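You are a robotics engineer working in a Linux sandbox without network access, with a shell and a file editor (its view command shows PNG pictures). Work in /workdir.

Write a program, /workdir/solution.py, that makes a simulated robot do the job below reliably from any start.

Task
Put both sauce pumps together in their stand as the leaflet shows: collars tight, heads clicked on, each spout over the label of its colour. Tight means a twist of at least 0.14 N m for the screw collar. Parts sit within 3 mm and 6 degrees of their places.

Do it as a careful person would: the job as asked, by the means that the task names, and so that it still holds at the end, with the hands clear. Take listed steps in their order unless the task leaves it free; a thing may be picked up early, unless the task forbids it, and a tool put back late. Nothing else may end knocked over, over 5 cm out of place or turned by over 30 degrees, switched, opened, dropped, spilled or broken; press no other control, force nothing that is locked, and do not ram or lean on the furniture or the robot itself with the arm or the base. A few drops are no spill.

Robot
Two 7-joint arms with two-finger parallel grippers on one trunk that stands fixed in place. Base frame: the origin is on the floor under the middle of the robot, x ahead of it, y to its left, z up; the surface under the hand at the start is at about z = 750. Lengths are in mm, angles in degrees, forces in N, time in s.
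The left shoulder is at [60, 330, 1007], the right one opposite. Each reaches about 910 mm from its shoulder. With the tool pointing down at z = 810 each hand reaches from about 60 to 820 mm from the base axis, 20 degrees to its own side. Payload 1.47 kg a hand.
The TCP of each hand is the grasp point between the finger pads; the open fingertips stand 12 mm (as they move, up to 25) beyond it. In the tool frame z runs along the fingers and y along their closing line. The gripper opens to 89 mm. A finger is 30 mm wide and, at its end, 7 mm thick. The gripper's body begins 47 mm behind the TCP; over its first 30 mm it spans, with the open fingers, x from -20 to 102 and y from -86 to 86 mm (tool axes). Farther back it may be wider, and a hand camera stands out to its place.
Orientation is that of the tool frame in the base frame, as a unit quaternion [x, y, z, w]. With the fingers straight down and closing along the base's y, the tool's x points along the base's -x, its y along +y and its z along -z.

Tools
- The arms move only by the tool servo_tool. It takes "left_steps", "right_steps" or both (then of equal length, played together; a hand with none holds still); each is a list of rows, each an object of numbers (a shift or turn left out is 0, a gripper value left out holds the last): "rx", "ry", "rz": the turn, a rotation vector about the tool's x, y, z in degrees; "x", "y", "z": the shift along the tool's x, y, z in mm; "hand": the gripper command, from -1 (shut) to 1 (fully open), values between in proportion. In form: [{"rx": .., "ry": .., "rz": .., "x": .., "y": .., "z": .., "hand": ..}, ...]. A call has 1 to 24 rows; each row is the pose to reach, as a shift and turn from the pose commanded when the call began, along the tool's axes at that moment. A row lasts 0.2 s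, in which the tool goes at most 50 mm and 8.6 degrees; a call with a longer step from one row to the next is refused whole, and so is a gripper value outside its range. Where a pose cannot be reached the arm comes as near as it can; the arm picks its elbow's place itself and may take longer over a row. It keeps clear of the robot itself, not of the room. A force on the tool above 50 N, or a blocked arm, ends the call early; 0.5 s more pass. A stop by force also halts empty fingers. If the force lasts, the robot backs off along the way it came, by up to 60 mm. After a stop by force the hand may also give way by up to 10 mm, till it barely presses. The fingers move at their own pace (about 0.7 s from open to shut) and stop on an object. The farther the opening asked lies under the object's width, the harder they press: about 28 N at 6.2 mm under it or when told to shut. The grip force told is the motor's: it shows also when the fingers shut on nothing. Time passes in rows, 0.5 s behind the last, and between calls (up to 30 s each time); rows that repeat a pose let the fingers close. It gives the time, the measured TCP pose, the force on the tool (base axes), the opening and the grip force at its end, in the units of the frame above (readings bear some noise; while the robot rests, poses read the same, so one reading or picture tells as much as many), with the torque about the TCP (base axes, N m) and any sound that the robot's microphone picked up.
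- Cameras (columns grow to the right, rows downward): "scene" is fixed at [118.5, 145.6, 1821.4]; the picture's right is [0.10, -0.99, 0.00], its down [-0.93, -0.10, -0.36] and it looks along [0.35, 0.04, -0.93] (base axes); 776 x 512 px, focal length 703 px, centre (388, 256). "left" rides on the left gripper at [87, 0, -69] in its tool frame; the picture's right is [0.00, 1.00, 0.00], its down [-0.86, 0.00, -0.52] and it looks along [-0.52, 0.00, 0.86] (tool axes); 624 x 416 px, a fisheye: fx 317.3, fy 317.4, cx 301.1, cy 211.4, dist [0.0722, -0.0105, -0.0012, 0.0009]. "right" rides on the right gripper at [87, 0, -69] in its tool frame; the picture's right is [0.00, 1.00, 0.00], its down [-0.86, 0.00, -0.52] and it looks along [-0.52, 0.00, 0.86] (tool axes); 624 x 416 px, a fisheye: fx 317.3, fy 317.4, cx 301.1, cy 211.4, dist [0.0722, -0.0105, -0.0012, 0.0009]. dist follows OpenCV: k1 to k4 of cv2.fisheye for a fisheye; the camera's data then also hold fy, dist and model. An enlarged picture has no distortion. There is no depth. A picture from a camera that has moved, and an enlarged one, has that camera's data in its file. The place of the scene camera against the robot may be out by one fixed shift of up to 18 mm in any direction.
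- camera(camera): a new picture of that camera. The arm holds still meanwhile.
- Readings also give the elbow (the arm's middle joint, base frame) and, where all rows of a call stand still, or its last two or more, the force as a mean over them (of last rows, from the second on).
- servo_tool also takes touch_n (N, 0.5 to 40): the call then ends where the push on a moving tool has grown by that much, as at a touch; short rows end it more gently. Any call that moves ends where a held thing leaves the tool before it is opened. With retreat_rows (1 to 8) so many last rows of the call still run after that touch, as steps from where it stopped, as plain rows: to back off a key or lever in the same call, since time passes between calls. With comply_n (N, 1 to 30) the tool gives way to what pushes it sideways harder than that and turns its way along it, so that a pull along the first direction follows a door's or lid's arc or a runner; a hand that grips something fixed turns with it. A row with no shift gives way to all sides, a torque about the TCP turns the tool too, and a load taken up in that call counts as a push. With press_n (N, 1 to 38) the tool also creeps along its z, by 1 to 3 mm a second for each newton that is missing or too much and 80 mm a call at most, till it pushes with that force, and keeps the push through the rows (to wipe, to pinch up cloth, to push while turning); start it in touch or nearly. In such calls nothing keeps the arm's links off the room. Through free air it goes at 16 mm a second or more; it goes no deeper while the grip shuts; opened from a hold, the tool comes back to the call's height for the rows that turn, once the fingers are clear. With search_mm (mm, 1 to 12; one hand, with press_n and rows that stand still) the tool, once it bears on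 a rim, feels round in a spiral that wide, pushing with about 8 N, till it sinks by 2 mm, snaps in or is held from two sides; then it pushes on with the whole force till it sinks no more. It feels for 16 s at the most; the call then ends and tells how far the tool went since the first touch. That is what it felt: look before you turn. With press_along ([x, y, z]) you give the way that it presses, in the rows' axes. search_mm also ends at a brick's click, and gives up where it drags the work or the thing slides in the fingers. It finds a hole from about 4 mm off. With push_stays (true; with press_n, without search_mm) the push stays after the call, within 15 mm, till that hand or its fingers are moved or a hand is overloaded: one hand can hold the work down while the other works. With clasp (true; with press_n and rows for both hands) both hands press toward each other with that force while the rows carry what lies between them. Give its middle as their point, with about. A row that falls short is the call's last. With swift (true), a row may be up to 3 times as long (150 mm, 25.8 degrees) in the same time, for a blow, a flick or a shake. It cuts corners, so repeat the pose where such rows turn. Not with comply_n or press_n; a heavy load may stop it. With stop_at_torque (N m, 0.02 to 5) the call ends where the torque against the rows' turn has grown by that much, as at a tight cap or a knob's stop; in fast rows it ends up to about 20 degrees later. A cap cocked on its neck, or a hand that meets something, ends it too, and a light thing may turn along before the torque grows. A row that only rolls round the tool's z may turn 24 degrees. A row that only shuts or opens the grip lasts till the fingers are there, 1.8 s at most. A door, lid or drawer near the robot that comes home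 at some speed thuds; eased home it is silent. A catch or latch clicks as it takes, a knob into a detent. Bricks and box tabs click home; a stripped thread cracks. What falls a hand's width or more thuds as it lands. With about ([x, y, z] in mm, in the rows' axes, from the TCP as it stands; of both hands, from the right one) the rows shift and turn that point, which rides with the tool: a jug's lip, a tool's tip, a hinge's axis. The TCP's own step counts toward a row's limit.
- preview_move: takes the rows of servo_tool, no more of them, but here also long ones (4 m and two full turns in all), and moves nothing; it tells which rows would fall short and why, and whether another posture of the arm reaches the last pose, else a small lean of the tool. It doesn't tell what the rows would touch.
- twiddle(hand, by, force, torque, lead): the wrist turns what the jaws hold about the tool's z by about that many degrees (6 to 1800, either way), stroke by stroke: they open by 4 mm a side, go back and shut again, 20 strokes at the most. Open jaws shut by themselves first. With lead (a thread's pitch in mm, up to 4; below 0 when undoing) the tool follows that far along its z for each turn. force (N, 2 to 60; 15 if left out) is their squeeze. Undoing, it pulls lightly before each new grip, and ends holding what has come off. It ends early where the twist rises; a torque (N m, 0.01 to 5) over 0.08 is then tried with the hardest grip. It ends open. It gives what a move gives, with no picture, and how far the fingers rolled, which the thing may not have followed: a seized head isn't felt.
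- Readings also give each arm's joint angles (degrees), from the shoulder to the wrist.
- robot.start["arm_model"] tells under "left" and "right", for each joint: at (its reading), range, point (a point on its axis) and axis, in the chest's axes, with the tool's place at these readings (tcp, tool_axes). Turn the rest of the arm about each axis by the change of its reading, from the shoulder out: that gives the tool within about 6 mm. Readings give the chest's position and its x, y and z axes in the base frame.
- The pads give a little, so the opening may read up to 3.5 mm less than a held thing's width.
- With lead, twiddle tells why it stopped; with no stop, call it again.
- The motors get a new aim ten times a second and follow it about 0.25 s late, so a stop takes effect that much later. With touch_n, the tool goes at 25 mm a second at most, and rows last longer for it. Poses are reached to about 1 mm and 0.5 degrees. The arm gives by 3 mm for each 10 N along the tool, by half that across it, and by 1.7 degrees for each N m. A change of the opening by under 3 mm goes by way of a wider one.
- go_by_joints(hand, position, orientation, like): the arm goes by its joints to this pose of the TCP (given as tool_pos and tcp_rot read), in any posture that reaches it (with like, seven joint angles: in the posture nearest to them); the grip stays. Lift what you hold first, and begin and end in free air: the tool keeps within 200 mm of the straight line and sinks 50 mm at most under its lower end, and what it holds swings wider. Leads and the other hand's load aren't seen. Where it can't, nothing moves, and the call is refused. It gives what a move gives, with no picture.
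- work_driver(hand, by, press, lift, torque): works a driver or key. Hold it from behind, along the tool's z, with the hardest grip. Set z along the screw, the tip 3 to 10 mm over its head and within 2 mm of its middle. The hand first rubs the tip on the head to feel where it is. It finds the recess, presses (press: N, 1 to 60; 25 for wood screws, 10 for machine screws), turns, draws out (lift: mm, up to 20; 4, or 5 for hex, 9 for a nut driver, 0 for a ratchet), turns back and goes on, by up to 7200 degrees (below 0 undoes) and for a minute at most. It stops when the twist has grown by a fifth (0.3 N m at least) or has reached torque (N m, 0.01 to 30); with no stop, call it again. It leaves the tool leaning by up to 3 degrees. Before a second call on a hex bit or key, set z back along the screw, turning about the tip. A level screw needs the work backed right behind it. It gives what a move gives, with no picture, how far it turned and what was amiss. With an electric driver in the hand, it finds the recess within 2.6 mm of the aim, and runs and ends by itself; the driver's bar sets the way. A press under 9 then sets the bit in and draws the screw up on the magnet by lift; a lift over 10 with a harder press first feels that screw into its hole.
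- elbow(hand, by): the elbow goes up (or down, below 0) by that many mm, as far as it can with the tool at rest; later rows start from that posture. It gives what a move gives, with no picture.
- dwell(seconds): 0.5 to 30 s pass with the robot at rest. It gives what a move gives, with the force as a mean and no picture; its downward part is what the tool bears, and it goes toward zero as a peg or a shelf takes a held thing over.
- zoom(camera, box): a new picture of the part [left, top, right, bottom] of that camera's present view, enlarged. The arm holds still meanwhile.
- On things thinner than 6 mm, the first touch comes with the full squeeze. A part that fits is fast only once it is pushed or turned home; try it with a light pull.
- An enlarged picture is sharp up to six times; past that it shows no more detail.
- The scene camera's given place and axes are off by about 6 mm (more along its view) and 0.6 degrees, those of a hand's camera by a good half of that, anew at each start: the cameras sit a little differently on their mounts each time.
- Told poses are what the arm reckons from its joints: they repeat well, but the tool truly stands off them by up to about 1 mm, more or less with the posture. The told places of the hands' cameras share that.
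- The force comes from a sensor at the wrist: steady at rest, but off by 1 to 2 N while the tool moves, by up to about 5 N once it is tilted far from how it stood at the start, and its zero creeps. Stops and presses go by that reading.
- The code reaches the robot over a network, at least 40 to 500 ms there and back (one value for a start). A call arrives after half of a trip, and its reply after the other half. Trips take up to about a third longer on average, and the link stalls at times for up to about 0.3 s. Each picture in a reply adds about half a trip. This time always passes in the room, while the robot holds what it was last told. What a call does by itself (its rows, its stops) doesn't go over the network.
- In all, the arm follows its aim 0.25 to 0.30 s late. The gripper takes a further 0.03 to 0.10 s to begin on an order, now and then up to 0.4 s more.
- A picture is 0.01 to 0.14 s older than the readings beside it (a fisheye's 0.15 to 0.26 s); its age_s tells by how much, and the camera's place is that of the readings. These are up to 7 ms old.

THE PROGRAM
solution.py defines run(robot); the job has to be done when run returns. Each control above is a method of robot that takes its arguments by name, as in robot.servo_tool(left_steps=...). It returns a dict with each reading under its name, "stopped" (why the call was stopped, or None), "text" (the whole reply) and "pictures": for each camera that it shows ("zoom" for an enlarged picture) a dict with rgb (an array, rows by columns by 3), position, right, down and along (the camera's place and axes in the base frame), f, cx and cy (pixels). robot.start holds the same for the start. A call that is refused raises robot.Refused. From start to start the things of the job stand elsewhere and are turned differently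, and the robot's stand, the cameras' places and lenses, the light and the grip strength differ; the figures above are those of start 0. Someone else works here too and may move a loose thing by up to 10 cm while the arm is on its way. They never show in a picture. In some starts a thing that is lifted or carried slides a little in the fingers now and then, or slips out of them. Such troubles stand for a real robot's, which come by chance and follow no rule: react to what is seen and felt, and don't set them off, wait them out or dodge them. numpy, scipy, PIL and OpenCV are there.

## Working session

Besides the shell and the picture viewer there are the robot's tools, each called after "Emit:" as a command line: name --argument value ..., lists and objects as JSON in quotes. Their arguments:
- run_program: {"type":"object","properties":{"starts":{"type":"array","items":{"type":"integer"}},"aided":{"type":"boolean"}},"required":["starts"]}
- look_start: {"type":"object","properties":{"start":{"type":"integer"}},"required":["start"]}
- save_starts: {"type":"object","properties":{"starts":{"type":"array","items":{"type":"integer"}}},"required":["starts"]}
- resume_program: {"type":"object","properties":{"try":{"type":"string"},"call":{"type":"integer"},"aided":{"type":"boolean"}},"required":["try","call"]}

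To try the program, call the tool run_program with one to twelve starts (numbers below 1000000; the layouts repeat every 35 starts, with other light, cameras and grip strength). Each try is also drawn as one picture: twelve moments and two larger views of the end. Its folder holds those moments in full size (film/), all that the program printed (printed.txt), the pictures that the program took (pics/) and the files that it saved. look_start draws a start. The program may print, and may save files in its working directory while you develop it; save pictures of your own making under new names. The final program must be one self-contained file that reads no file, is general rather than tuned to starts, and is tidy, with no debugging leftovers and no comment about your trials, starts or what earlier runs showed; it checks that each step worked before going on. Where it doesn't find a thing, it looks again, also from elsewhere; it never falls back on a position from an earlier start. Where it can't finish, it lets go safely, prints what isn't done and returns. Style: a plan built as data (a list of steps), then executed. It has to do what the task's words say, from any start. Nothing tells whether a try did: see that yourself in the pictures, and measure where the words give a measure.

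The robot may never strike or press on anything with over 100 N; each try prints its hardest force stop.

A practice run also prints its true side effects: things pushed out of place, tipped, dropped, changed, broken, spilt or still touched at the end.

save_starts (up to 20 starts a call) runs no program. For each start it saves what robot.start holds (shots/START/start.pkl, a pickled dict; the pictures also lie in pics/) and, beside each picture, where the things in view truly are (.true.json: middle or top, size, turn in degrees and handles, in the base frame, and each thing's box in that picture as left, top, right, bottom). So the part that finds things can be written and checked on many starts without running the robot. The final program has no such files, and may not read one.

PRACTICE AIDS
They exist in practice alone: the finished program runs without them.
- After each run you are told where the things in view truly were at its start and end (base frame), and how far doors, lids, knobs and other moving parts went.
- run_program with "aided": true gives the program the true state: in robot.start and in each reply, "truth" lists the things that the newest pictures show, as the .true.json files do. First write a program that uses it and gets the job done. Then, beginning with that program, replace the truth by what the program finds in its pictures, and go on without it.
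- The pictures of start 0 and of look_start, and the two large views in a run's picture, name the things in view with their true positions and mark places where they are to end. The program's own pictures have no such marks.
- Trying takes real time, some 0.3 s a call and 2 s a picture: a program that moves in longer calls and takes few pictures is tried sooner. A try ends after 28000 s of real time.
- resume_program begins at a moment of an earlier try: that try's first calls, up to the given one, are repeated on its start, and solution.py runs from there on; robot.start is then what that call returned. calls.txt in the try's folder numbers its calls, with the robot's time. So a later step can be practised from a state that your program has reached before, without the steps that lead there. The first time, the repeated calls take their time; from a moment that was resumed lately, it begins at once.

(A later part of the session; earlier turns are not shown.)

```bash
cd /workdir && cat src/k_skills.py
```

```text
# ---------------------------------------------------------------- moving about and looking

WAYS = ("likely", "unlikely", "tumbled")  # the ways of resting, in the order of the search


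def anywhere(places):
    return np.ones(places.shape[:-1], bool)


class Worker:
    """The robot with what it knows of the scene."""

    def __init__(self, robot):
        self.robot, self.scene = robot, Scene()
        self.hands = [Hand(robot, "left"), Hand(robot, "right")]
        self.chance = np.random.default_rng(1)

    def travel(self, hand, target):
        """Bring the tool to a pose over the top of everything, with the other arm out of the way."""
        for other in self.hands:
            if other is not hand and not other.parked:
                self.park(other)
        self.cross(hand, target)

    def cross(self, hand, target):
        hand.parked = False
        joints = hand.chain.solve(target)[0][0]
        floor = self.scene.skyline(hand.arc(joints, 30)[:, :3, 3], 130) + (25 if hand.load else 60)
        start, end = hand.above(hand.pose, floor), hand.above(target, floor)
        if hand.miss(start) > 3:
            hand.glide(start)
        joints = hand.chain.solve(end, joints)[0][0]
        if hand.load or not hand.jump(end, joints):
            hand.follow([hand.above(tool, floor) for tool in hand.arc(joints, 30)])
        if hand.miss(target) > 3:
            hand.glide(target)
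        if hand.miss(target) > 15:
            raise Trouble(f"the {hand.side} arm fell short of its aim")

    def park(self, hand):
        side = 55 * hand.outward
        self.cross(hand, tool_pose(hand.chain.shoulder + 330 * heading(side) + 110 * Z, side - 90 * hand.outward))
        hand.parked = True

    def take_post(self, hand, tools):
        """Go to the first of some poses that the arm reaches well, to look from there; tells whether there is one."""
        reached = hand.chain.solve(np.array(tools))[1]
        reached &= [hand.bearing(carry(tool, -330 * Z))[1] > 230 for tool in tools]
        if reached.any():
            tool = tools[reached.argmax()]
            self.travel(hand, hand.above(tool, self.scene.skyline(tool[None, :3, 3], 130) + 30))
            if hand.gap > 5:
                hand.grip(0)
        return reached.any()

    @property
    def sighted(self):
        """The hands whose cameras' true places are known."""
        return [hand for hand in self.hands if hand.lens.known] or self.hands

    def hands_for(self, place):
        """The hands, the handier one for a place first."""
        return sorted(self.sighted, key=lambda hand: max(520, hand.bearing(place)[1]) + 100 * hand.parked)

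    def view_from(self, eyes):
        """Wide pictures downward from near these places."""
        hands = self.hands if self.scene.area is None else self.sighted
        views, nearest = [], [min(hands, key=lambda hand: hand.bearing(eye)[1]) for eye in eyes]
        for hand in sorted(hands, key=lambda hand: hand.parked):
            waiting = [eye for eye, other in zip(eyes, nearest) if other is hand]
            while waiting:
                eye = waiting.pop(np.linalg.norm(np.array(waiting) - hand.pose[:3, 3], axis=1).argmin())
                side, way = 1 if len(views) // 2 % 2 else -1, hand.bearing(eye)[0]
                tools = [camera_pose(eye - back * heading(way), way + side * turn, pitch) for back in (0, 50, 100)
                         for turn, pitch in ((60, 25), (90, 20), (120, 15), (40, 25), (20, 30), (0, 40))]
                if self.take_post(hand, tools):
                    views.append(hand.zoom((0, -0.2), 0.8))
        return views

    def close_ups(self, points):
        """Enlarged pictures of some points, from either side."""
        views, centre = [], points.mean(axis=0)
        hand = self.hands_for(centre)[0]
        for side in (-1, 1):
            tools = [tool_pose((0, 0, 0), hand.bearing(centre)[0] + side * turn, pitch)
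                     for turn, pitch in ((70, 0), (110, 0), (140, -10), (40, 15), (150, -20), (15, 35))]
            if self.take_post(hand, [moved(tool, centre - carry(tool @ MOUNT, (0, -30, 290))) for tool in tools]):
                views.append(hand.look_at(points, 30))
        return views

    def survey(self):
        """Look over the whole table: first near the robot, then round the parts found, then beyond them."""
        grid = np.array([(320 + 165 * i, 190 * (j + i % 2 / 2), 0) for i in range(-2, 5) for j in range(-5, 7)])
        grid += self.chance.uniform(-22, 22, grid.shape) * (1, 1, 0)
        distance = np.min([np.linalg.norm((grid - hand.chain.shoulder)[:, :2], axis=1) for hand in self.hands], axis=0)
        scene, views, unseen = self.scene, [], (distance > 240) & (distance < 900)
        area = scene.area
        for margin, height in ((0, 1130), (100, 1130), (230, 1190))[area is not None:]:
            if area is None:
                wanted = (grid[:, 0] > 250) & (distance < 470 + margin) & (np.abs(grid[:, 1] - 50) < 600)
            else:
                wanted = inside(area, grid) > -margin
            views += self.view_from(grid[wanted & unseen] + height * Z)
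            unseen &= ~wanted
            if scene.area is None and margin <= 100:
                calibrate(views)
                balance_colours(views)
                scene.stand, scene.loose = None, []
            self.take_in(views, rough=margin == 0)
            if scene.area is None and len(scene.parts) > 2:
                area = np.vstack([part.corners[:, :2] for part in scene.parts])
            if margin and not scene.missing():
                break
        if not scene.stand:
            raise Trouble("the stand was not found")
        if scene.area is None:
            scene.area, scene.mats, scene.first_clutter = area, find_mats(views, area), scene.clutter

    def look_round(self, place):
        """Look again at all that lies near a place."""
        first = self.chance.uniform(0, 72)
        views = self.view_from([place * (1, 1, 0) + 115 * heading(first + 72 * k) + 1090 * Z for k in range(5)])
        if len(views) > 2:
            self.take_in(views, lambda places: np.linalg.norm(places[..., :2] - place[:2], axis=-1) < 190)

    def take_in(self, views, concerned=anywhere, rough=False):
        """Bring the scene up to date from wide pictures, and look closer at what they leave in doubt."""
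        scene, volume = self.scene, Volume(views)
        scene.renew_clutter(volume.cloud, concerned)
        self.find_stand(volume, views, concerned)
        hints = []
        for part in [part for part in scene.loose if concerned(part.middle) and len(views_of(part.middle, views)) > 2]:
            scene.loose.remove(part)
            seen = identify(part.kind, part.frame, views_of(part.middle, views), scene.parts)
            unmoved = seen.belief > 0.8 and np.linalg.norm(seen.middle - part.middle) < 4 and abs(seen.tilt - part.tilt) < 15
            (scene.loose if unmoved else hints).append(seen)
        hints += [examine(part.kind, part.frame, views_of(part.middle, views), (2, 2, 3, 2, 2, 3), scene.parts)
                  for part in scene.open_seats() if part.kind in scene.missing() and part.kind.name not in SUNK]
        settled = scene.area is not None
        searches = [(WAYS[:1], ()), (WAYS[1:2], ())][:2 - rough]
        if settled:
            searches += [(WAYS, (GROUND, heap)) for heap in scene.new_heaps(concerned)]
            searches += [(WAYS[:2], (level, outline)) for outline, level in scene.decks()] + [(WAYS[2:], ())]
        for number, (ways, where) in enumerate(searches, 1):
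            for kind, count in scene.missing().items():
                groups = [rests for way in ways for rests in getattr(kind, way) if kind is not KINDS["stand"]]
                hints += candidates(volume, views, kind, groups, count, scene.parts, *where)
            urgent = PROMISING if settled and number < len(searches) else 0
            self.accept([part for part in hints if part.belief >= urgent], views,
                        SEEN if rough else np.inf if settled or number > 1 else PLAIN)
            hints = [part for part in hints if part.belief < urgent]
        scene.renew_clutter(volume.cloud, concerned)

    def find_stand(self, volume, views, concerned):
        scene, kind, seen = self.scene, KINDS["stand"], []
        if scene.stand:
            near = views_of(scene.stand.middle, views)
            if len(near) < 3 or not concerned(scene.stand.middle):
                return
            seen = [identify(kind, scene.stand.frame, near, scene.fitted)]
        if not seen or seen[0].belief < SEEN:
            seen += candidates(volume, views, kind, kind.likely, 1, [])
        best = max(seen, key=by_merit, default=None)
        if best and best.belief >= SEEN:
            scene.place_stand(best.frame)

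    def accept(self, hints, views, plain):
        """Take the best of some possible parts into the scene, as far as their kinds are missing."""
        scene, refuted = self.scene, []
        for part in sorted(hints, key=by_merit, reverse=True):
            alike = [other for other in refuted if other.kind is part.kind]
            if part.kind not in scene.missing() or not scene.admits(part) or any(map(part.overlaps, alike)):
                continue
            if part.belief >= plain:
                scene.loose.append(part)
            elif plain > SEEN and len(alike) < 2 + (scene.area is not None):
                seen = scrutinise(part, self.close_ups(part.corners), scene.parts)
                afar = examine(part.kind, seen.frame, views_of(seen.middle, views), (1, 1, 1.5, 1, 1, 1), scene.parts, 4)
                real = scene.admits(seen) and seen.belief >= NEAR and afar.belief >= 0.9 * min(1, part.belief)
                scene.loose.append(seen) if real else refuted.append(part)

    def refit(self, part, views, slack, anchor=None, blockers=None):
        """The part as the views show it: near where it is thought to be, or else farther off."""
        blockers = self.scene.others(part) if blockers is None else blockers
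        near = examine(part.kind, part.frame, views, slack, blockers, 4, anchor)
        rivals = [examine(part.kind, part.frame, views, 2.5 * np.array(slack), blockers, 10, anchor)]
        rivals += [examine(part.kind, near.frame @ twin, views, slack, blockers, 4, anchor) for twin in part.kind.twins[:2]]
        return max([near] + rivals, key=lambda seen: seen.belief * (1.1 if seen is near else 1))

    def track(self, part, views):
        """Correct a loose part's pose; gives the move by which it was out."""
        seen = self.refit(part, views, (1.5, 1.5, 1.5, 2, 2, 2))
        if seen.belief < NEAR or belief_in(seen.kind, seen.frame, views[-1:], self.scene.others(part)) < SEEN:
            self.scene.loose.remove(part)
            raise Trouble(f"the {part.kind.name} is not where it was thought to be", part.middle)
        double = right_way_up(seen, views, self.scene.others(part))
        move, part.frame = part.kind.displacement(part.frame, seen.frame), double.frame
        if double is not seen:
            raise Trouble(f"the {part.kind.name} lies the other way up")
        return move

    def track_load(self, hand, view):
        """Correct the load's pose in the fingers, where it may have slid or swung."""
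        kind, closing, slack = hand.load.kind, hand.pose[:3, 1], (1.5, 0.4, 1.2, 1, 3, 2)
        anchor = hand.pose @ shift(z=finger_tip(hand.gap) - 6)
        seen = self.refit(Part(kind, hand.held), [view], slack, anchor, ())
        slides = [moved(anchor @ spin(Y, swing) @ inverse(anchor) @ hand.held, -drop * unit(Z - closing[2] * closing))
                  for drop in (0, 6, 12, 18, 24) for swing in ((0,) if kind.name == "ball" else (-30, -15, 0, 15, 30))]
        slid = max((examine(kind, frame, [view], (2.5, 0.4, 2.5, 1, 6, 2), (), 8, anchor) for frame in slides),
                   key=lambda part: part.belief)
        if slid.belief > 1.2 * seen.belief:
            seen = self.refit(slid, [view], slack, anchor, ())
        if seen.belief < SEEN:
            raise Trouble(f"the {kind.name} does not lie in the fingers as it should")
        hand.load.frame = inverse(hand.pose) @ seen.frame

    def track_fitted(self, part, views):
        """Correct the pose of the stand or of a part in it, and take the rest along; gives the part's move."""
        scene, top = self.scene, part.shape.corners[:, 2].max()
        if part.kind.name == "plunger":
            part.frame = next(scene.seat("plunger", colour) for colour, pump in scene.pumps.items() if part in pump.values())
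            seen = self.refit(part, views, (0.4, 0.4, 0.6, 1.5, 1.5, 1), aligned(part.frame) @ shift(z=6))
        else:
            sway = 2 if "head" in part.kind.name else 0.3
            seen = self.refit(part, views, (1.5, 1.5, 0.6, sway, sway, 1), aligned(part.frame) @ shift(z=top))
        if seen.belief < SEEN:
            raise Trouble(f"the {part.kind.name} is not where it was thought to be", scene.stand.middle)
        move = part.kind.displacement(part.frame, seen.frame)
        if part is scene.stand:
            scene.place_stand(seen.frame)
            return move
        if part.kind.name != "plunger":
            scene.place_stand(moved(scene.stand.frame, (seen.frame - part.frame)[:3, 3] * (1, 1, 0)))
        part.frame = seen.frame
        return move


# ---------------------------------------------------------------- handling the parts

TOUCH = 4.0
FEELING = [(0, 0, 0), (1.2, 0, 0), (-1.2, 0, 0), (0, 1.1, 2), (0, -1.1, -2), (2.4, 0, -3), (-2.4, 0, 3)]
MOST_GRASPS = 6
TWIST = 0.25  # N m
THREAD = 7.0  # how far a collar sinks till it is tight


def tool_for(hand, frame):
    """The tool's pose that brings the load to a pose."""
    nominal = frame @ hand.load.grasp
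    return hand.load.kind.displacement(nominal @ hand.load.frame, frame) @ nominal


def lowest_tip(tool, width):
    return carry(tool, fingertips([width])[0])[:, 2].min()


class Fitter(Worker):
    """The robot's skills with the pumps' parts."""

    def __init__(self, robot):
        super().__init__(robot)
        self.failed = []  # grasps that did not work

    def close_in(self, hand, part, tool, width, track):
        """Come in round a part with open fingers, looking on the way; gives the tool's pose round it."""
        views = []
        self.travel(hand, hand.above(tool @ shift(z=-HOVER), TABLE + 125))
        hand.grip(width + OPENING + 8)
        for back in (HOVER, 40):
            if views and hand.glide(hand.above(tool @ shift(z=-back), TABLE), 10, touch_n=TOUCH)["stopped"]:
                raise Trouble(f"something is in the way of the {part.kind.name}", part.middle)
            views.append(hand.look_at(part.corners, 12))
            tool = track(part, views) @ tool
        soles = carry(tool, fingertips([width])[0])
        tool = moved(tool, np.clip(1.2 - (soles[:, 2] - self.scene.ground(soles)).min(), 0, 2) * Z)
        hand.grip(width + OPENING)
        stops = self.snug_way(hand, part, tool) if width + 4 > OPEN_GAP else [tool @ shift(z=-30), tool]
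        hand.follow([step for a, b in zip([hand.pose] + stops, stops) for step in straight(a, b, 4, 2)], touch_n=TOUCH)
        if hand.miss(stops[-1]) > 4:
            raise Trouble(f"the fingers did not get round the {part.kind.name}", part.middle)
        return tool

    def snug_way(self, hand, part, tool):
        """The way round a part that all but fills the opening: one finger nudges it along, then the other comes down."""
        side = min((1, -1), key=lambda side: hand.stretch(tool @ spin(X, 8 * side)) + self.chance.uniform(0, 60))
        tip = shift(0, side * OPEN_GAP / 2, finger_tip(OPEN_GAP))
        slant, level = tip @ spin(X, 8 * side) @ inverse(tip), np.eye(4)
        edge = (part.corners[:, 2].max() - 4.5 - lowest_tip(tool, OPEN_GAP)) / tool[2, 2]
        steps = (3.5, edge - 15, slant), (3.5, edge, slant), *[(-2.5, edge, slant)] * 2, *[(-2.5, edge, level)] * 2, (-2.5, 0, level)
        return [tool @ shift(0, side * y, z) @ turn for y, z, turn in steps]

    def pinch(self, hand, part, width):
        hand.grip(0)
        if not least_gap(width) < hand.gap < width + 3.5:
            raise Trouble(f"the fingers did not close well on the {part.kind.name}", part.middle)

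    def draw_back(self, hand, width):
        """Open the fingers and take them away."""
        hand.grip(width + OPENING)
        hand.glide(hand.above(hand.pose @ shift(z=-70), TABLE), 15)

    def pick(self, move):
        hand, part = move.hand, move.part
        grasp = inverse(squared(part)) @ move.tool
        tool = self.close_in(hand, part, move.tool, move.width, self.track)
        self.pinch(hand, part, move.width)
        gripped = hand.pose
        hand.glide(moved(gripped, 6 * Z), 3)
        if np.linalg.norm(hand.force - hand.tare) > part.kind.weight + 1.7:
            hand.glide(gripped, 3)
            raise Trouble(f"something else comes along with the {part.kind.name}", part.middle)
        self.scene.loose.remove(part)
        centred = shift(y=-(inverse(gripped) @ tool)[1, 3]) @ inverse(gripped) @ part.frame
        hand.load = Load(part.kind, centred, grasp=grasp, width=move.width, origin=squared(part))
        hand.glide(moved(hand.pose, 20 * Z), 8)

    def let_go(self, hand):
        """Give up the load; gives the part, where it was let go."""
        part, width, hand.load = Part(hand.load.kind, hand.held), hand.load.width, None
        self.scene.loose.append(part)
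        self.draw_back(hand, width)
        return part

    def set_down(self, hand, frame):
        """Set the load down on the table; one that has swung far in the fingers goes down as it hangs."""
        def tool_at(height):
            tool, planned = tool_for(hand, frame), frame @ hand.load.grasp
            if angle(tool[:3, 2], planned[:3, 2]) > 30 or hand.stretch(tool) > REACH + 3:
                tool = hand.above(planned, Part(hand.load.kind, frame).corners[:, 2].min())
            return moved(tool, height * Z)

        self.travel(hand, tool_at(25))
        view = hand.look_at(carry(hand.held, hand.load.shape.corners), 10)
        with contextlib.suppress(Trouble):
            self.track_load(hand, view)
        hand.glide(tool_at(8), 5, touch_n=TOUCH)
        hand.glide(tool_at(-6), 1.5, touch_n=3)
        return self.let_go(hand)

    def line_up(self, hand, name, colour, tool_at):
        """Bring the load over its seat and see how both truly stand: first from beside it, then from just above it."""
        scene, views, guides, entry = self.scene, [], self.scene.guides(name, colour), -SEATS[name].stem
        floor = scene.skyline(guides[0].middle[None], 170) + 20
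        over = tool_at(entry - 45)
        self.travel(hand, hand.above(moved(over, -55 * unit(over[:3, 0] * (1, 1, 0))), floor))
        for near in (False, True):
            if near:
                hand.glide(hand.above(tool_at(entry - 45), floor))
                if hand.glide(tool_at(entry - 9), 10, touch_n=TOUCH)["stopped"]:
                    raise Trouble(f"something is in the way of the {name}", scene.stand.middle)
            rim = carry(scene.mouth(name, colour), hand.load.shape.corners * (1, 1, 0))
            view = hand.look_at(np.vstack([carry(hand.held, hand.load.shape.corners), rim]), 14)
            views.append(view.behind(hand.load))
            self.track_load(hand, view)
            found = [self.track_guide(guide, views) for guide in guides]
        if not any(found):
            raise Trouble(f"the {guides[0].kind.name} is not where it was thought to be", scene.stand.middle)

    def track_guide(self, part, views):
        """As `track_fitted`, but only tells whether the part was seen."""
        try:
            self.track_fitted(part, views)
        except Trouble:
            return False
        return True

    def insert(self, hand, name, colour, target):
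        """Take the load to its seat and let it go there."""
        scene, seat = self.scene, SEATS[name]
        variant = inverse(scene.seat(name, colour)) @ target
        entry = -seat.stem

        def tool_at(depth, trial=(0, 0, 0)):
            mouth = scene.mouth(name, colour)
            aside = trial[0] * np.cross(hand.pose[:3, 1], -Z) + trial[1] * hand.pose[:3, 1]
            if seat.stem:
                aside += (scene.mouth("head", colour) - mouth)[:3, 3] * np.clip((-depth - 4) / 10, 0, 1)
            return tool_for(hand, moved(mouth @ shift(z=-depth) @ spin(Z, trial[2]) @ variant, aside * (1, 1, 0)))

        def depth_now():
            return -(inverse(scene.mouth(name, colour)) @ hand.held @ inverse(variant))[2, 3]

        for _ in range(2):
            self.line_up(hand, name, colour, tool_at)
            room = lowest_tip(tool_at(0), hand.load.width) - scene.mouth(name, colour)[2, 3] - seat.tips
            if room < seat.depth - seat.drop - 5:
                raise Trouble(f"the {name} sits too deep in the fingers")
            last = room if seat.drop and room < seat.depth + 3 else seat.depth + 3
            enough, start = min(last, seat.depth) - 3, min(entry, last) - 4
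            for trial in FEELING:
                hand.glide(tool_at(start, trial), 5)
                depths = [start]
                while depths[-1] < last:
                    slow = depths[-1] < entry + 8 or depths[-1] > last - 12 or seat.stem
                    depths.append(min(last, depths[-1] + (2 if slow else 5)))
                hand.follow([tool_at(depth, trial) for depth in depths], touch_n=TOUCH)
                if (name == "head" and depth_now() > 2.5 and self.click(hand)) or depth_now() >= enough:
                    return self.let_go(hand)
                start = max(depth_now() - 3, entry - 4) if name != "head" else -4
            if depth_now() >= 20:
                return self.let_go(hand)
        raise Trouble(f"the {name} did not go in")

    def click(self, hand):
        """Press the head in the fingers down on its stem; tells whether it was heard to click."""
        down = -self.scene.stand.frame[:3, 2]
        for force in (14, 22, 30):
            text = hand.glide(moved(hand.pose, 34 * down), 1.5, touch_n=force)["text"]
            if "snap" in text or "click" in text:
                return True
        return False

    def bore_is_blue(self, colour):
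        """Look straight down a barrel: its wall mirrors the ball, unless the spring is in between."""
        scene = self.scene
        eye = carry(scene.mouth("ball", colour), 165 * Z)
        for hand in self.hands_for(eye):
            ways = (60, 20), (-60, 20), (100, 15), (-100, 15), (30, 25), (0, 25), (0, 35)
            if self.take_post(hand, [camera_pose(eye, hand.bearing(eye)[0] + turn, pitch) for turn, pitch in ways]):
                view = hand.look_at(carry(scene.mouth("ball", colour), 20 * circle(8)))
                self.track_fitted(scene.pumps[colour]["barrel"], [view])
                rings = carry(scene.mouth("ball", colour), np.array([7.8 * circle(48), 12.3 * circle(48)]))
                wall, rim = np.log(np.median(view.colours(rings), axis=1) + 5)
                return (wall - rim) @ (-1, 0, 1) > 0.45
        raise Trouble("the barrel cannot be looked into")

    def is_seated(self, name, colour):
        """Whether a part is in this seat; one that is not accounted for may have gone down the barrel."""
        scene, kind = self.scene, kind_for(name, colour)
        if name in scene.pumps[colour]:
            return True
        if name in SUNK and kind in scene.missing() and self.bore_is_blue(colour) == (name == "ball"):
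            scene.loose.append(Part(kind, scene.seat(name, colour)))
        for part in (part for part in scene.loose if part.kind is kind):
            if (np.abs(scene.misfit(part, name, colour)) <= SEATS[name].tolerance).all():
                scene.install(part, name, colour)
                return True
        return False

    def fit_part(self, name, colour):
        """Find a part and put it in its seat, taking it anew on the way where that is needed."""
        scene, kind = self.scene, kind_for(name, colour)
        for _ in range(MOST_GRASPS):
            if self.is_seated(name, colour):
                return
            options = [next_move(scene, self.sighted, part, name, colour, self.failed)
                       for part in scene.loose if part.kind is kind]
            options = [option for option in options if option[0]]
            if not options:
                scene.loose = [part for part in scene.loose if part.kind is not kind]
                raise Lost(f"no {kind.name} is in sight that can be taken")
            move, final = min(options, key=lambda option: option[0].cost)
            self.failed.append(move.tool)
            self.pick(move)
            part = self.insert(move.hand, name, colour, move.target) if final else self.set_down(move.hand, move.target)
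            self.failed.pop()
            if final and name in SUNK:
                scene.loose.remove(part)
            elif final and name == "head":
                scene.install(part, name, colour)
            else:
                if final and name == "plunger":
                    part.frame = scene.seat(name, colour)
                elif not final:
                    part.frame = kind.settled(part.frame)
                self.track(part, [move.hand.look_at(part.corners, 12)])
        raise Trouble(f"the {name} would not stay in its seat")

    def reach_round(self, part, height, width, yaws):
        """Put the fingers of the handier hand round a fitted part, as straight from above as it reaches; gives that hand."""
        centre = aligned(part.frame, self.scene.stand.frame[:3, 2]) @ shift(z=height + 6)
        options = []
        for hand, lean in itertools.product(self.sighted, range(5)):
            tip = pose(None, centre[:3, 3])
            tilted = tip @ spin(heading(hand.bearing(centre[:3, 3])[0] - 90), lean) @ inverse(tip) @ centre
            tools = np.array([tilted @ tool_pose((0, 0, finger_tip(width) - 6), yaw) for yaw in yaws])
            joints, reached = hand.chain.solve(tools @ shift(z=-10))
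            options += [(100 * lean + hand.stretch(tool) / 10 + abs(q[6]) / 2, hand, tool)
                        for q, tool in zip(joints[reached], tools[reached])]
        if not options:
            raise Trouble(f"the {part.kind.name} is out of reach")
        _, hand, tool = min(options, key=lambda option: option[0])
        hand.glide(aligned(self.close_in(hand, part, tool, width, self.track_fitted), tool[:3, 2]))
        return hand

    def tighten(self, colour):
        """Screw a collar down till it is tight; one that binds on the way is undone, to be put on anew."""
        self.fit_part("collar", colour)
        scene, collar = self.scene, self.scene.pumps[colour]["collar"]
        hand, rolled = self.reach_round(collar, 4, 37.2, ALL_ROUND), 0.0
        for _ in range(3):
            reply = hand.checked(self.robot.twiddle(hand=hand.side, by=720, force=20, torque=TWIST, lead=2), True)
            rolled += reply["fingers rolled"]
            if reply["stopped"]:
                break
        sunk = min(rolled / 180, THREAD + scene.misfit(collar, "collar", colour)[2])
        collar.frame = collar.frame @ shift(z=-sunk)
        self.draw_back(hand, 37.2)
        views = [hand.look_at(collar.corners, 16)]
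        for part in (scene.pumps[colour]["barrel"], collar):
            self.track_guide(part, views)
        low = scene.misfit(collar, "collar", colour)[2] < 2 - THREAD
        if low and "torque" in (reply["stopped"] or ""):
            return
        if not low:
            hand = self.reach_round(collar, 4, 37.2, ALL_ROUND)
            hand.checked(self.robot.twiddle(hand=hand.side, by=-min(rolled + 180, 1260), force=40, lead=-2), True)
            self.draw_back(hand, 37.2)
            collar.frame = scene.seat("collar", colour)
        raise Trouble("the collar did not go down tight")

    def aim_spout(self, colour):
        """See how a head sits, and turn it till it is level with its spout over the label."""
        scene, head = self.scene, self.scene.pumps[colour]["head"]
        for allowed in (2.5, 3.5, 4.5, 5.5):
            views = self.close_ups(np.vstack([scene.stand.corners, head.corners]))
            for part in (scene.stand, head):
                self.track_fitted(part, views)
            error = scene.misfit(head, "head", colour)[3:]
            if np.linalg.norm(error * (0.7, 0.7, 1)) < allowed:
                return
            hand = self.reach_round(head, 11, 32.9, (0, 180))
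            self.pinch(hand, head, 32.9)
            cap = head.frame @ shift(z=21)
            move = pose(scene.seat("head", colour)[:3, :3], cap[:3, 3]) @ inverse(cap)
            hand.glide(move @ hand.pose, touch_n=10)
            head.frame = move @ head.frame
            self.draw_back(hand, 32.9)
        raise Trouble("the spout would not stay over its label")
```

```bash
cd /workdir && cat src/d_hand.py src/l_main.py src/b_kin.py
```

```text
# ---------------------------------------------------------------- pictures and hands

TABLE = 750.0
MAT = 758.0
GROUND = (TABLE + MAT) / 2
OPEN_GAP = 88.7
SHADE = np.float32(math.log(267 / 12) / 255)
MOUNT = pose(np.array([[0, 1, 0], [-0.8559, 0, -0.5171], [-0.5171, 0, 0.8559]]).T, (86.6, 0, -69.5))


WRIST, CRANK = 246.8, 76.0  # the wrist joint lies so far behind the grasp point, and so far off the tool's axis
REACH = 647.0  # from the shoulder to the wrist joint


class Trouble(Exception):
    """A step did not work; `place` is where to look again."""

    def __init__(self, what, place=None):
        super().__init__(what)
        self.place = place


class Lost(Trouble):
    """A part has to be searched for all over the table."""


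class Lens:
    """What is known of a hand's camera beyond its told place."""

    def __init__(self, data):
        self.matrix = np.array([[data["f"], 0, data["cx"]], [0, data["fy"], data["cy"]], [0, 0, 1]])
        self.dist = np.array(data["dist"], float)
        self.size = data["rgb"].shape[1::-1]
        self.offset, self.gains, self.known = np.eye(4), np.ones(3), False

    def box(self, centre, half):
        """The fisheye's box that gives a zoom round a direction (both as tangents)."""
        corners = np.array([[[centre[0] + a * half, centre[1] + b * half] for a in (-1, 1) for b in (-0.6, 0.6)]])
        pixels = cv2.fisheye.distortPoints(corners, self.matrix, self.dist)[0]
        low = np.clip(pixels.min(axis=0), 0, np.array(self.size) - 24)
        high = np.clip(pixels.max(axis=0), low + 24, self.size)
        return [int(round(v)) for v in (*low, *high)]


class View:
    """An enlarged picture with its camera.  Its shade is the logarithm of the brightness, in steps of SHADE."""

    def __init__(self, data, lens, tool, gap):
        self.shade = np.rint(cv2.GaussianBlur(np.log1p(data["rgb"] / np.float32(12)), (0, 0), 0.7) / SHADE).astype(np.uint8)
        turn = Rotation.from_matrix(np.array([data["right"], data["down"], data["along"]]).T).as_matrix()
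        self.told = pose(turn, data["position"])
        self.matrix = np.array([[data["f"], 0, data["cx"] - 0.5], [0, data["f"], data["cy"] - 0.5], [0, 0, 1]])
        self.lens, self.tool, self.gap = lens, tool, gap

    @property
    def frame(self):
        return self.told @ self.lens.offset

    @property
    def eye(self):
        return self.frame[:3, 3]

    def own_solids(self):
        """What the camera sees of its own gripper."""
        return gripper_shape(round(self.gap)).solids_at(self.tool)[:11]

    def clear(self):
        """The pixels that the gripper leaves free."""
        height, width = self.shade.shape[:2]
        pixels = lattice(np.arange(4, width, 8), np.arange(4, height, 8), [1])
        far = carry(self.frame, 300 * pixels @ inverse(self.matrix).T)
        free = ~hidden(far, self.eye, self.own_solids).reshape(-1, len(range(4, height, 8))).T
        return cv2.resize(cv2.erode(free.astype(np.uint8), np.ones((5, 5))), (width, height))

    def behind(self, part):
        """This view, with a part that its hand holds in the way."""
        view = copy.copy(self)
        view.own_solids = np.vstack([self.own_solids, part.shape.solids_at(self.tool @ part.frame)])
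        return view

    def plane_map(self, corner, z=TABLE):
        """From a 1 mm grid on a level plane to pixels."""
        grid = np.array([[1, 0, corner[0]], [0, 1, corner[1]], [0, 0, z], [0, 0, 1]])
        return self.matrix @ inverse(self.frame)[:3] @ grid

    def flatten(self, image, corner, size, z=TABLE):
        """An image of this view, laid on a level plane at 1 mm a pixel."""
        return cv2.warpPerspective(image, self.plane_map(corner, z), size, flags=cv2.INTER_LINEAR | cv2.WARP_INVERSE_MAP)

    def shows(self, points):
        pixels, depths = self.project(points)
        return (depths > 20) & ((pixels > 3) & (pixels < np.array(self.shade.shape[1::-1]) - 4)).all(axis=-1)

    def project(self, points):
        """Pixels and depths of points in the base frame."""
        local = carry(inverse(self.frame), points) @ self.matrix.T
        return local[..., :2] / np.maximum(local[..., 2:], 1e-6), local[..., 2]

    def shades(self, points):
        """The logarithm of the red, green and blue seen at any array of points."""
        pixels = self.project(points)[0].reshape(len(points), -1, 2).astype(np.float32)
        values = cv2.remap(self.shade, pixels, None, cv2.INTER_LINEAR, borderMode=cv2.BORDER_REPLICATE)
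        return SHADE * values.reshape(points.shape)

    def colours(self, points):
        return 12 * np.expm1(self.shades(points)) * self.lens.gains


class Hand:
    """One arm with its gripper and camera."""

    def __init__(self, robot, side):
        start = robot.start
        self.robot, self.side, self.outward = robot, side, 1 if side == "left" else -1
        chest = pose(np.array(start["chest axes"], float).T, start["chest position"])
        self.chain = Chain(start["arm_model"][side], chest)
        self.lens = Lens(start["pictures"][side])
        self.load, self.parked = None, False
        self.read(start)
        self.tare = self.force  # as read at the last picture

    def read(self, reply):
        def value(name):
            return np.array(reply[f"{self.side}_{name}"], float)

        self.pose = pose(Rotation.from_quat(value("tcp_rot")).as_matrix(), value("tool_pos"))
        self.joints, self.force, self.moment = value("joint angles"), value("contact_force"), value("moment")
        self.gap, self.squeeze = float(value("finger_gap")), float(value("grip_force"))
        return reply

    def bearing(self, place):
        """The direction and level distance of a place from the shoulder."""
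        x, y = place[:2] - self.chain.shoulder[:2]
        return math.degrees(math.atan2(y, x)), math.hypot(x, y)

    @property
    def held(self):
        """The load's pose in the base frame."""
        return self.pose @ self.load.frame

    @property
    def body(self):
        """The corners of the gripper and its load, in the tool's frame."""
        return np.vstack([gripper_shape(18).corners] + ([self.load.corners] if self.load else []))

    def stretch(self, tools, lift=0.0):
        """How far from the shoulder the wrist joint has to be at the least, with the tool so much higher."""
        way = tools[..., :3, 3] + np.multiply.outer(lift, Z) - WRIST * tools[..., :3, 2] - self.chain.shoulder
        along = np.sum(way * tools[..., :3, 2], axis=-1)
        return np.hypot(along, np.linalg.norm(np.cross(way, tools[..., :3, 2]), axis=-1) - CRANK)

    def above(self, tool, floor):
        """The pose raised till the gripper and its load clear a height, and drawn in to stay within reach."""
        tool = moved(tool, max(0, floor - carry(tool, self.body)[:, 2].min()) * Z)
        inward = unit((self.chain.shoulder - carry(tool, -WRIST * Z)) * (1, 1, 0))
        for _ in range(4):
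            tool = moved(tool, max(0, self.stretch(tool) - REACH + 6) * inward)
        return tool

    def checked(self, reply, may_stop=False):
        """Take in the reply to a move."""
        gap, stopped = self.gap, self.read(reply)["stopped"] or ""
        if self.load and ("left the tool" in stopped or self.gap < least_gap(max(gap, self.load.width))):
            name, self.load = self.load.kind.name, None
            raise Trouble(f"the {name} slipped out of the fingers", self.pose[:3, 3])
        if stopped and not may_stop:
            raise Trouble(f"the {self.side} arm was stopped: {stopped}", self.pose[:3, 3])
        return reply

    def servo(self, rows, **options):
        return self.checked(self.robot.servo_tool(**{f"{self.side}_steps": rows}, **options), bool(options))

    def rest(self, seconds=0.5):
        return self.checked(self.robot.dwell(seconds=seconds))

    def grip(self, gap):
        return self.servo([{"hand": float(np.clip(2 * gap / OPEN_GAP - 1, -1, 1))}])

    def follow(self, path, **options):
        """Go through poses, a row each where they lie near enough together."""
        path = [step for start, end in zip([self.pose, *path], path) for step in straight(start, end, 45, 7.5)]
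        for first in range(0, len(path), 24):
            steps = inverse(self.pose) @ np.array(path[first:first + 24])
            rows = [dict(zip(ROW, map(float, (*step[:3, 3], *turn_of(step))))) for step in steps]
            reply = self.servo(rows, **options)
            if reply["stopped"] or self.miss(path[:first + 24][-1]) > 4:
                break
        return reply

    def miss(self, target):
        """How far the tool is from a pose, a degree counting as a millimetre."""
        step = inverse(self.pose) @ target
        return np.linalg.norm([*step[:3, 3], *turn_of(step)])

    def glide(self, target, pace=30.0, **options):
        """Go in a straight line."""
        return self.follow(straight(self.pose, target, pace), **options)

    def arc(self, joints, pace):
        """The poses, a row apart, on the way that turns all joints evenly."""
        frames = self.chain.forward(np.linspace(self.joints, joints, 160))[0]
        frames[:, :3, 3] += np.outer(np.linspace(1, 0, 160), self.pose[:3, 3] - frames[0, :3, 3])
        turns = Rotation.from_matrix(frames[:, :3, :3])
        effort = np.maximum(np.linalg.norm(np.diff(frames[:, :3, 3], axis=0), axis=1) / pace,
                            np.degrees((turns[:-1].inv() * turns[1:]).magnitude()) / TURN_PACE)
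        marks = np.linspace(0, effort.sum(), math.ceil(effort.sum()) + 2)[1:]
        return frames[np.minimum(np.searchsorted(np.cumsum(effort), marks) + 1, 159)]

    def jump(self, target, joints):
        """Go by the joints; tells whether the robot found a way."""
        try:
            self.checked(self.robot.go_by_joints(
                hand=self.side, position=[float(v) for v in target[:3, 3]],
                orientation=[float(v) for v in Rotation.from_matrix(target[:3, :3]).as_quat()],
                like=[float(v) for v in joints]))
        except self.robot.Refused:
            return False
        return True

    def zoom(self, centre, half):
        self.rest()
        self.tare = self.force
        reply = self.robot.zoom(camera=self.side, box=self.lens.box(centre, half))
        return View(reply["pictures"]["zoom"], self.lens, self.pose, self.gap)

    def look_at(self, points, margin=0.0):
        """An enlarged picture that takes in the points."""
        local = carry(inverse(self.pose @ MOUNT @ self.lens.offset), points).reshape(-1, 3)
        tangents = local[:, :2] / local[:, 2:]
        low, high = tangents.min(axis=0), tangents.max(axis=0)
        return self.zoom((low + high) / 2, max((high - low).max() / 2 + margin / local[:, 2].min(), 0.16))


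ROW = ("x", "y", "z", "rx", "ry", "rz")
TURN_PACE = 7.0


def least_gap(width):
    """The least opening that the fingers may read with something this wide between them."""
    return max(width - 5, 0.4 * width)


def straight(start, target, pace, turn_pace=TURN_PACE):
    """The poses, a row apart, on the straight way between two."""
    step = inverse(start) @ target
    six = np.array([*step[:3, 3], *turn_of(step)])
    count = math.ceil(max(np.linalg.norm(six[:3]) / pace, np.linalg.norm(six[3:]) / turn_pace, 1))
    return [start @ nudge(six * k / count) for k in range(1, count + 1)]


def camera_pose(eye, yaw, pitch):
    """The tool's pose that puts the camera at the eye."""
    tool = tool_pose((0, 0, 0), yaw, pitch)
    return moved(tool, eye - (tool @ MOUNT)[:3, 3])


# ---------------------------------------------------------------- the plan

@dataclass(frozen=True)
class Step:
    words: str
    skill: object
    arguments: tuple = ()


def make_plan():
    """The leaflet's steps in their order, each done for both pumps."""
    plan = [Step("find the stand and the parts", Fitter.survey)]
    for name, colour in itertools.product(SEATS, POCKETS):
        plan.append(Step(f"fit the {name} of the {colour} pump", Fitter.fit_part, (name, colour)))
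        if name == "collar":
            plan.append(Step(f"tighten the collar of the {colour} pump", Fitter.tighten, (colour,)))
    return plan + [Step(f"see that the {colour} spout is over its label", Fitter.aim_spout, (colour,)) for colour in POCKETS]


ATTEMPTS, SEARCHES = 12, 3


def free_hands(fitter):
    """Put back what is held, and draw the open fingers away."""
    for hand in (hand for hand in fitter.hands if not hand.parked):
        if hand.load:
            fitter.set_down(hand, hand.load.origin)
        elif hand.pose[2, 3] < TABLE + 230:
            fitter.draw_back(hand, hand.gap)


def carry_out(fitter, step):
    """Do a step, looking again after each trouble; tells whether it is done."""
    troubles, places = [], []
    while len(troubles) < ATTEMPTS and sum(isinstance(trouble, Lost) for trouble in troubles) <= SEARCHES:
        try:
            if troubles:
                free_hands(fitter)
            while places:
                fitter.look_round(places.pop())
            if troubles and isinstance(troubles[-1], Lost):
                fitter.survey()
            step.skill(fitter, *step.arguments)
            return True
        except (Trouble, fitter.robot.Refused) as trouble:
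            print(f"While trying to {step.words}: {trouble}.")
            troubles.append(trouble)
            if getattr(trouble, "place", None) is not None:
                places.append(trouble.place)
    return False


def run(robot):
    fitter, plan = Fitter(robot), make_plan()
    while plan and carry_out(fitter, plan[0]):
        plan.pop(0)
    with contextlib.suppress(Trouble, robot.Refused):
        free_hands(fitter)
        for hand in sorted(fitter.hands, key=lambda hand: hand.parked):
            fitter.park(hand)
    print("Not done: " + "; ".join(step.words for step in plan) if plan else "Both pumps are put together.")


# ---------------------------------------------------------------- arm kinematics

def small_turns(matrices):
    """The rotation vectors of some rotations short of half a turn, in radians."""
    axes = (matrices - matrices.transpose(0, 2, 1))[:, (2, 0, 1), (1, 2, 0)]
    sizes = np.arctan2(np.linalg.norm(axes, axis=1), np.trace(matrices, axis1=1, axis2=2) - 1)
    return unit(axes) * sizes[:, None]


class Chain:
    """One arm's joints, for many postures at once."""

    def __init__(self, model, chest):
        self.at = np.array(model["at"], float)
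        self.low, self.high = np.array(model["range"], float).T
        self.points = carry(chest, model["point"])
        self.axes = unit(np.array(model["axis"], float) @ chest[:3, :3].T)
        turn = Rotation.from_matrix(np.array(model["tool_axes"], float).T).as_matrix()
        self.tool = chest @ pose(turn, model["tcp"])
        self.shoulder = self.points[0]
        self.cross = np.array([np.cross(np.eye(3), a) for a in self.axes])

    def forward(self, joints):
        """The tool's poses, and each joint's place and axis."""
        turns = np.radians(np.atleast_2d(joints) - self.at)
        count = len(turns)
        turn, place = np.tile(np.eye(3), (count, 1, 1)), np.zeros((count, 3))
        points, axes = np.empty((count, 7, 3)), np.empty((count, 7, 3))
        for j, cross in enumerate(self.cross):
            points[:, j], axes[:, j] = turn @ self.points[j] + place, turn @ self.axes[j]
            sin, cos = np.sin(turns[:, j, None, None]), np.cos(turns[:, j, None, None])
            turn = turn @ (np.eye(3) + sin * cross + (1 - cos) * (cross @ cross))
            place = points[:, j] - turn @ self.points[j]
        frames = np.tile(np.eye(4), (count, 1, 1))
        frames[:, :3, :3], frames[:, :3, 3] = turn, place
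        return frames @ self.tool, points, axes

    def plain_postures(self, targets):
        """Elbow up, the arm in the upright plane through the target, the wrist rolled to suit."""
        joints = np.tile([0.0, 15, 0, 100, 0, 80, 0], (len(targets), 1))
        ahead = self.forward(joints[0])[0][0, :3, 3] - self.shoulder
        wrist = targets[:, :3, 3] - 200 * targets[:, :3, 2] - self.shoulder
        swing = np.degrees(np.arctan2(wrist[:, 1], wrist[:, 0]) - math.atan2(ahead[1], ahead[0]))
        joints[:, 0] = wrap(swing) * np.sign(self.axes[0, 2])
        tools, _, axes = self.forward(joints)
        rest = tools[:, :3, :3].transpose(0, 2, 1) @ targets[:, :3, :3]
        roll = np.degrees(np.arctan2(rest[:, 1, 0] - rest[:, 0, 1], rest[:, 0, 0] + rest[:, 1, 1]))
        joints[:, 6] = roll * np.sign(np.sum(axes[:, 6] * tools[:, :3, 2], axis=1))
        return joints

    def solve(self, targets, seeds=None, rounds=30):
        """Joint angles for the poses, and whether each is reached with room to spare."""
        targets = np.asarray(targets).reshape(-1, 4, 4)
        joints = self.plain_postures(targets) if seeds is None else np.array(seeds, float).reshape(-1, 7)
        low, high = self.low + JOINT_MARGIN, self.high - JOINT_MARGIN
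        low[3] = ELBOW_LEAST
        for k in range(rounds + 1):
            joints = np.clip(joints, low, high)
            tools, points, axes = self.forward(joints)
            miss = targets[:, :3, :3] @ tools[:, :3, :3].transpose(0, 2, 1)
            error = np.hstack([(targets[:, :3, 3] - tools[:, :3, 3]) / 300, small_turns(miss)])
            if k == rounds:
                break
            jacobian = np.concatenate([np.cross(axes, tools[:, None, :3, 3] - points) / 300, axes], axis=2)
            freedom = np.clip(np.minimum(joints - low, high - joints) / 6, 0.02, 1)
            pull = np.zeros_like(joints)
            if k < rounds - 6:
                pull[:, 2] = -0.3 * np.radians(joints[:, 2])
                pull[:, 6] = -np.radians(joints[:, 6] - np.clip(joints[:, 6], low[6] + 10, high[6] - 10))
            weighted = jacobian * freedom[:, :, None]
            normal = jacobian.transpose(0, 2, 1) @ weighted + 2e-4 * np.eye(6)
            wanted = error - np.einsum("nji,nj->ni", jacobian, pull)
            step = pull + (weighted @ np.linalg.solve(normal, wanted[:, :, None]))[:, :, 0]
            joints = joints + np.degrees(step / np.maximum(1, np.abs(step).max(axis=1, keepdims=True) / 0.35))
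        reached = np.abs(error).max(axis=1) < 2e-3
        return joints, reached


JOINT_MARGIN = 12.0
ELBOW_LEAST = 30.0
```

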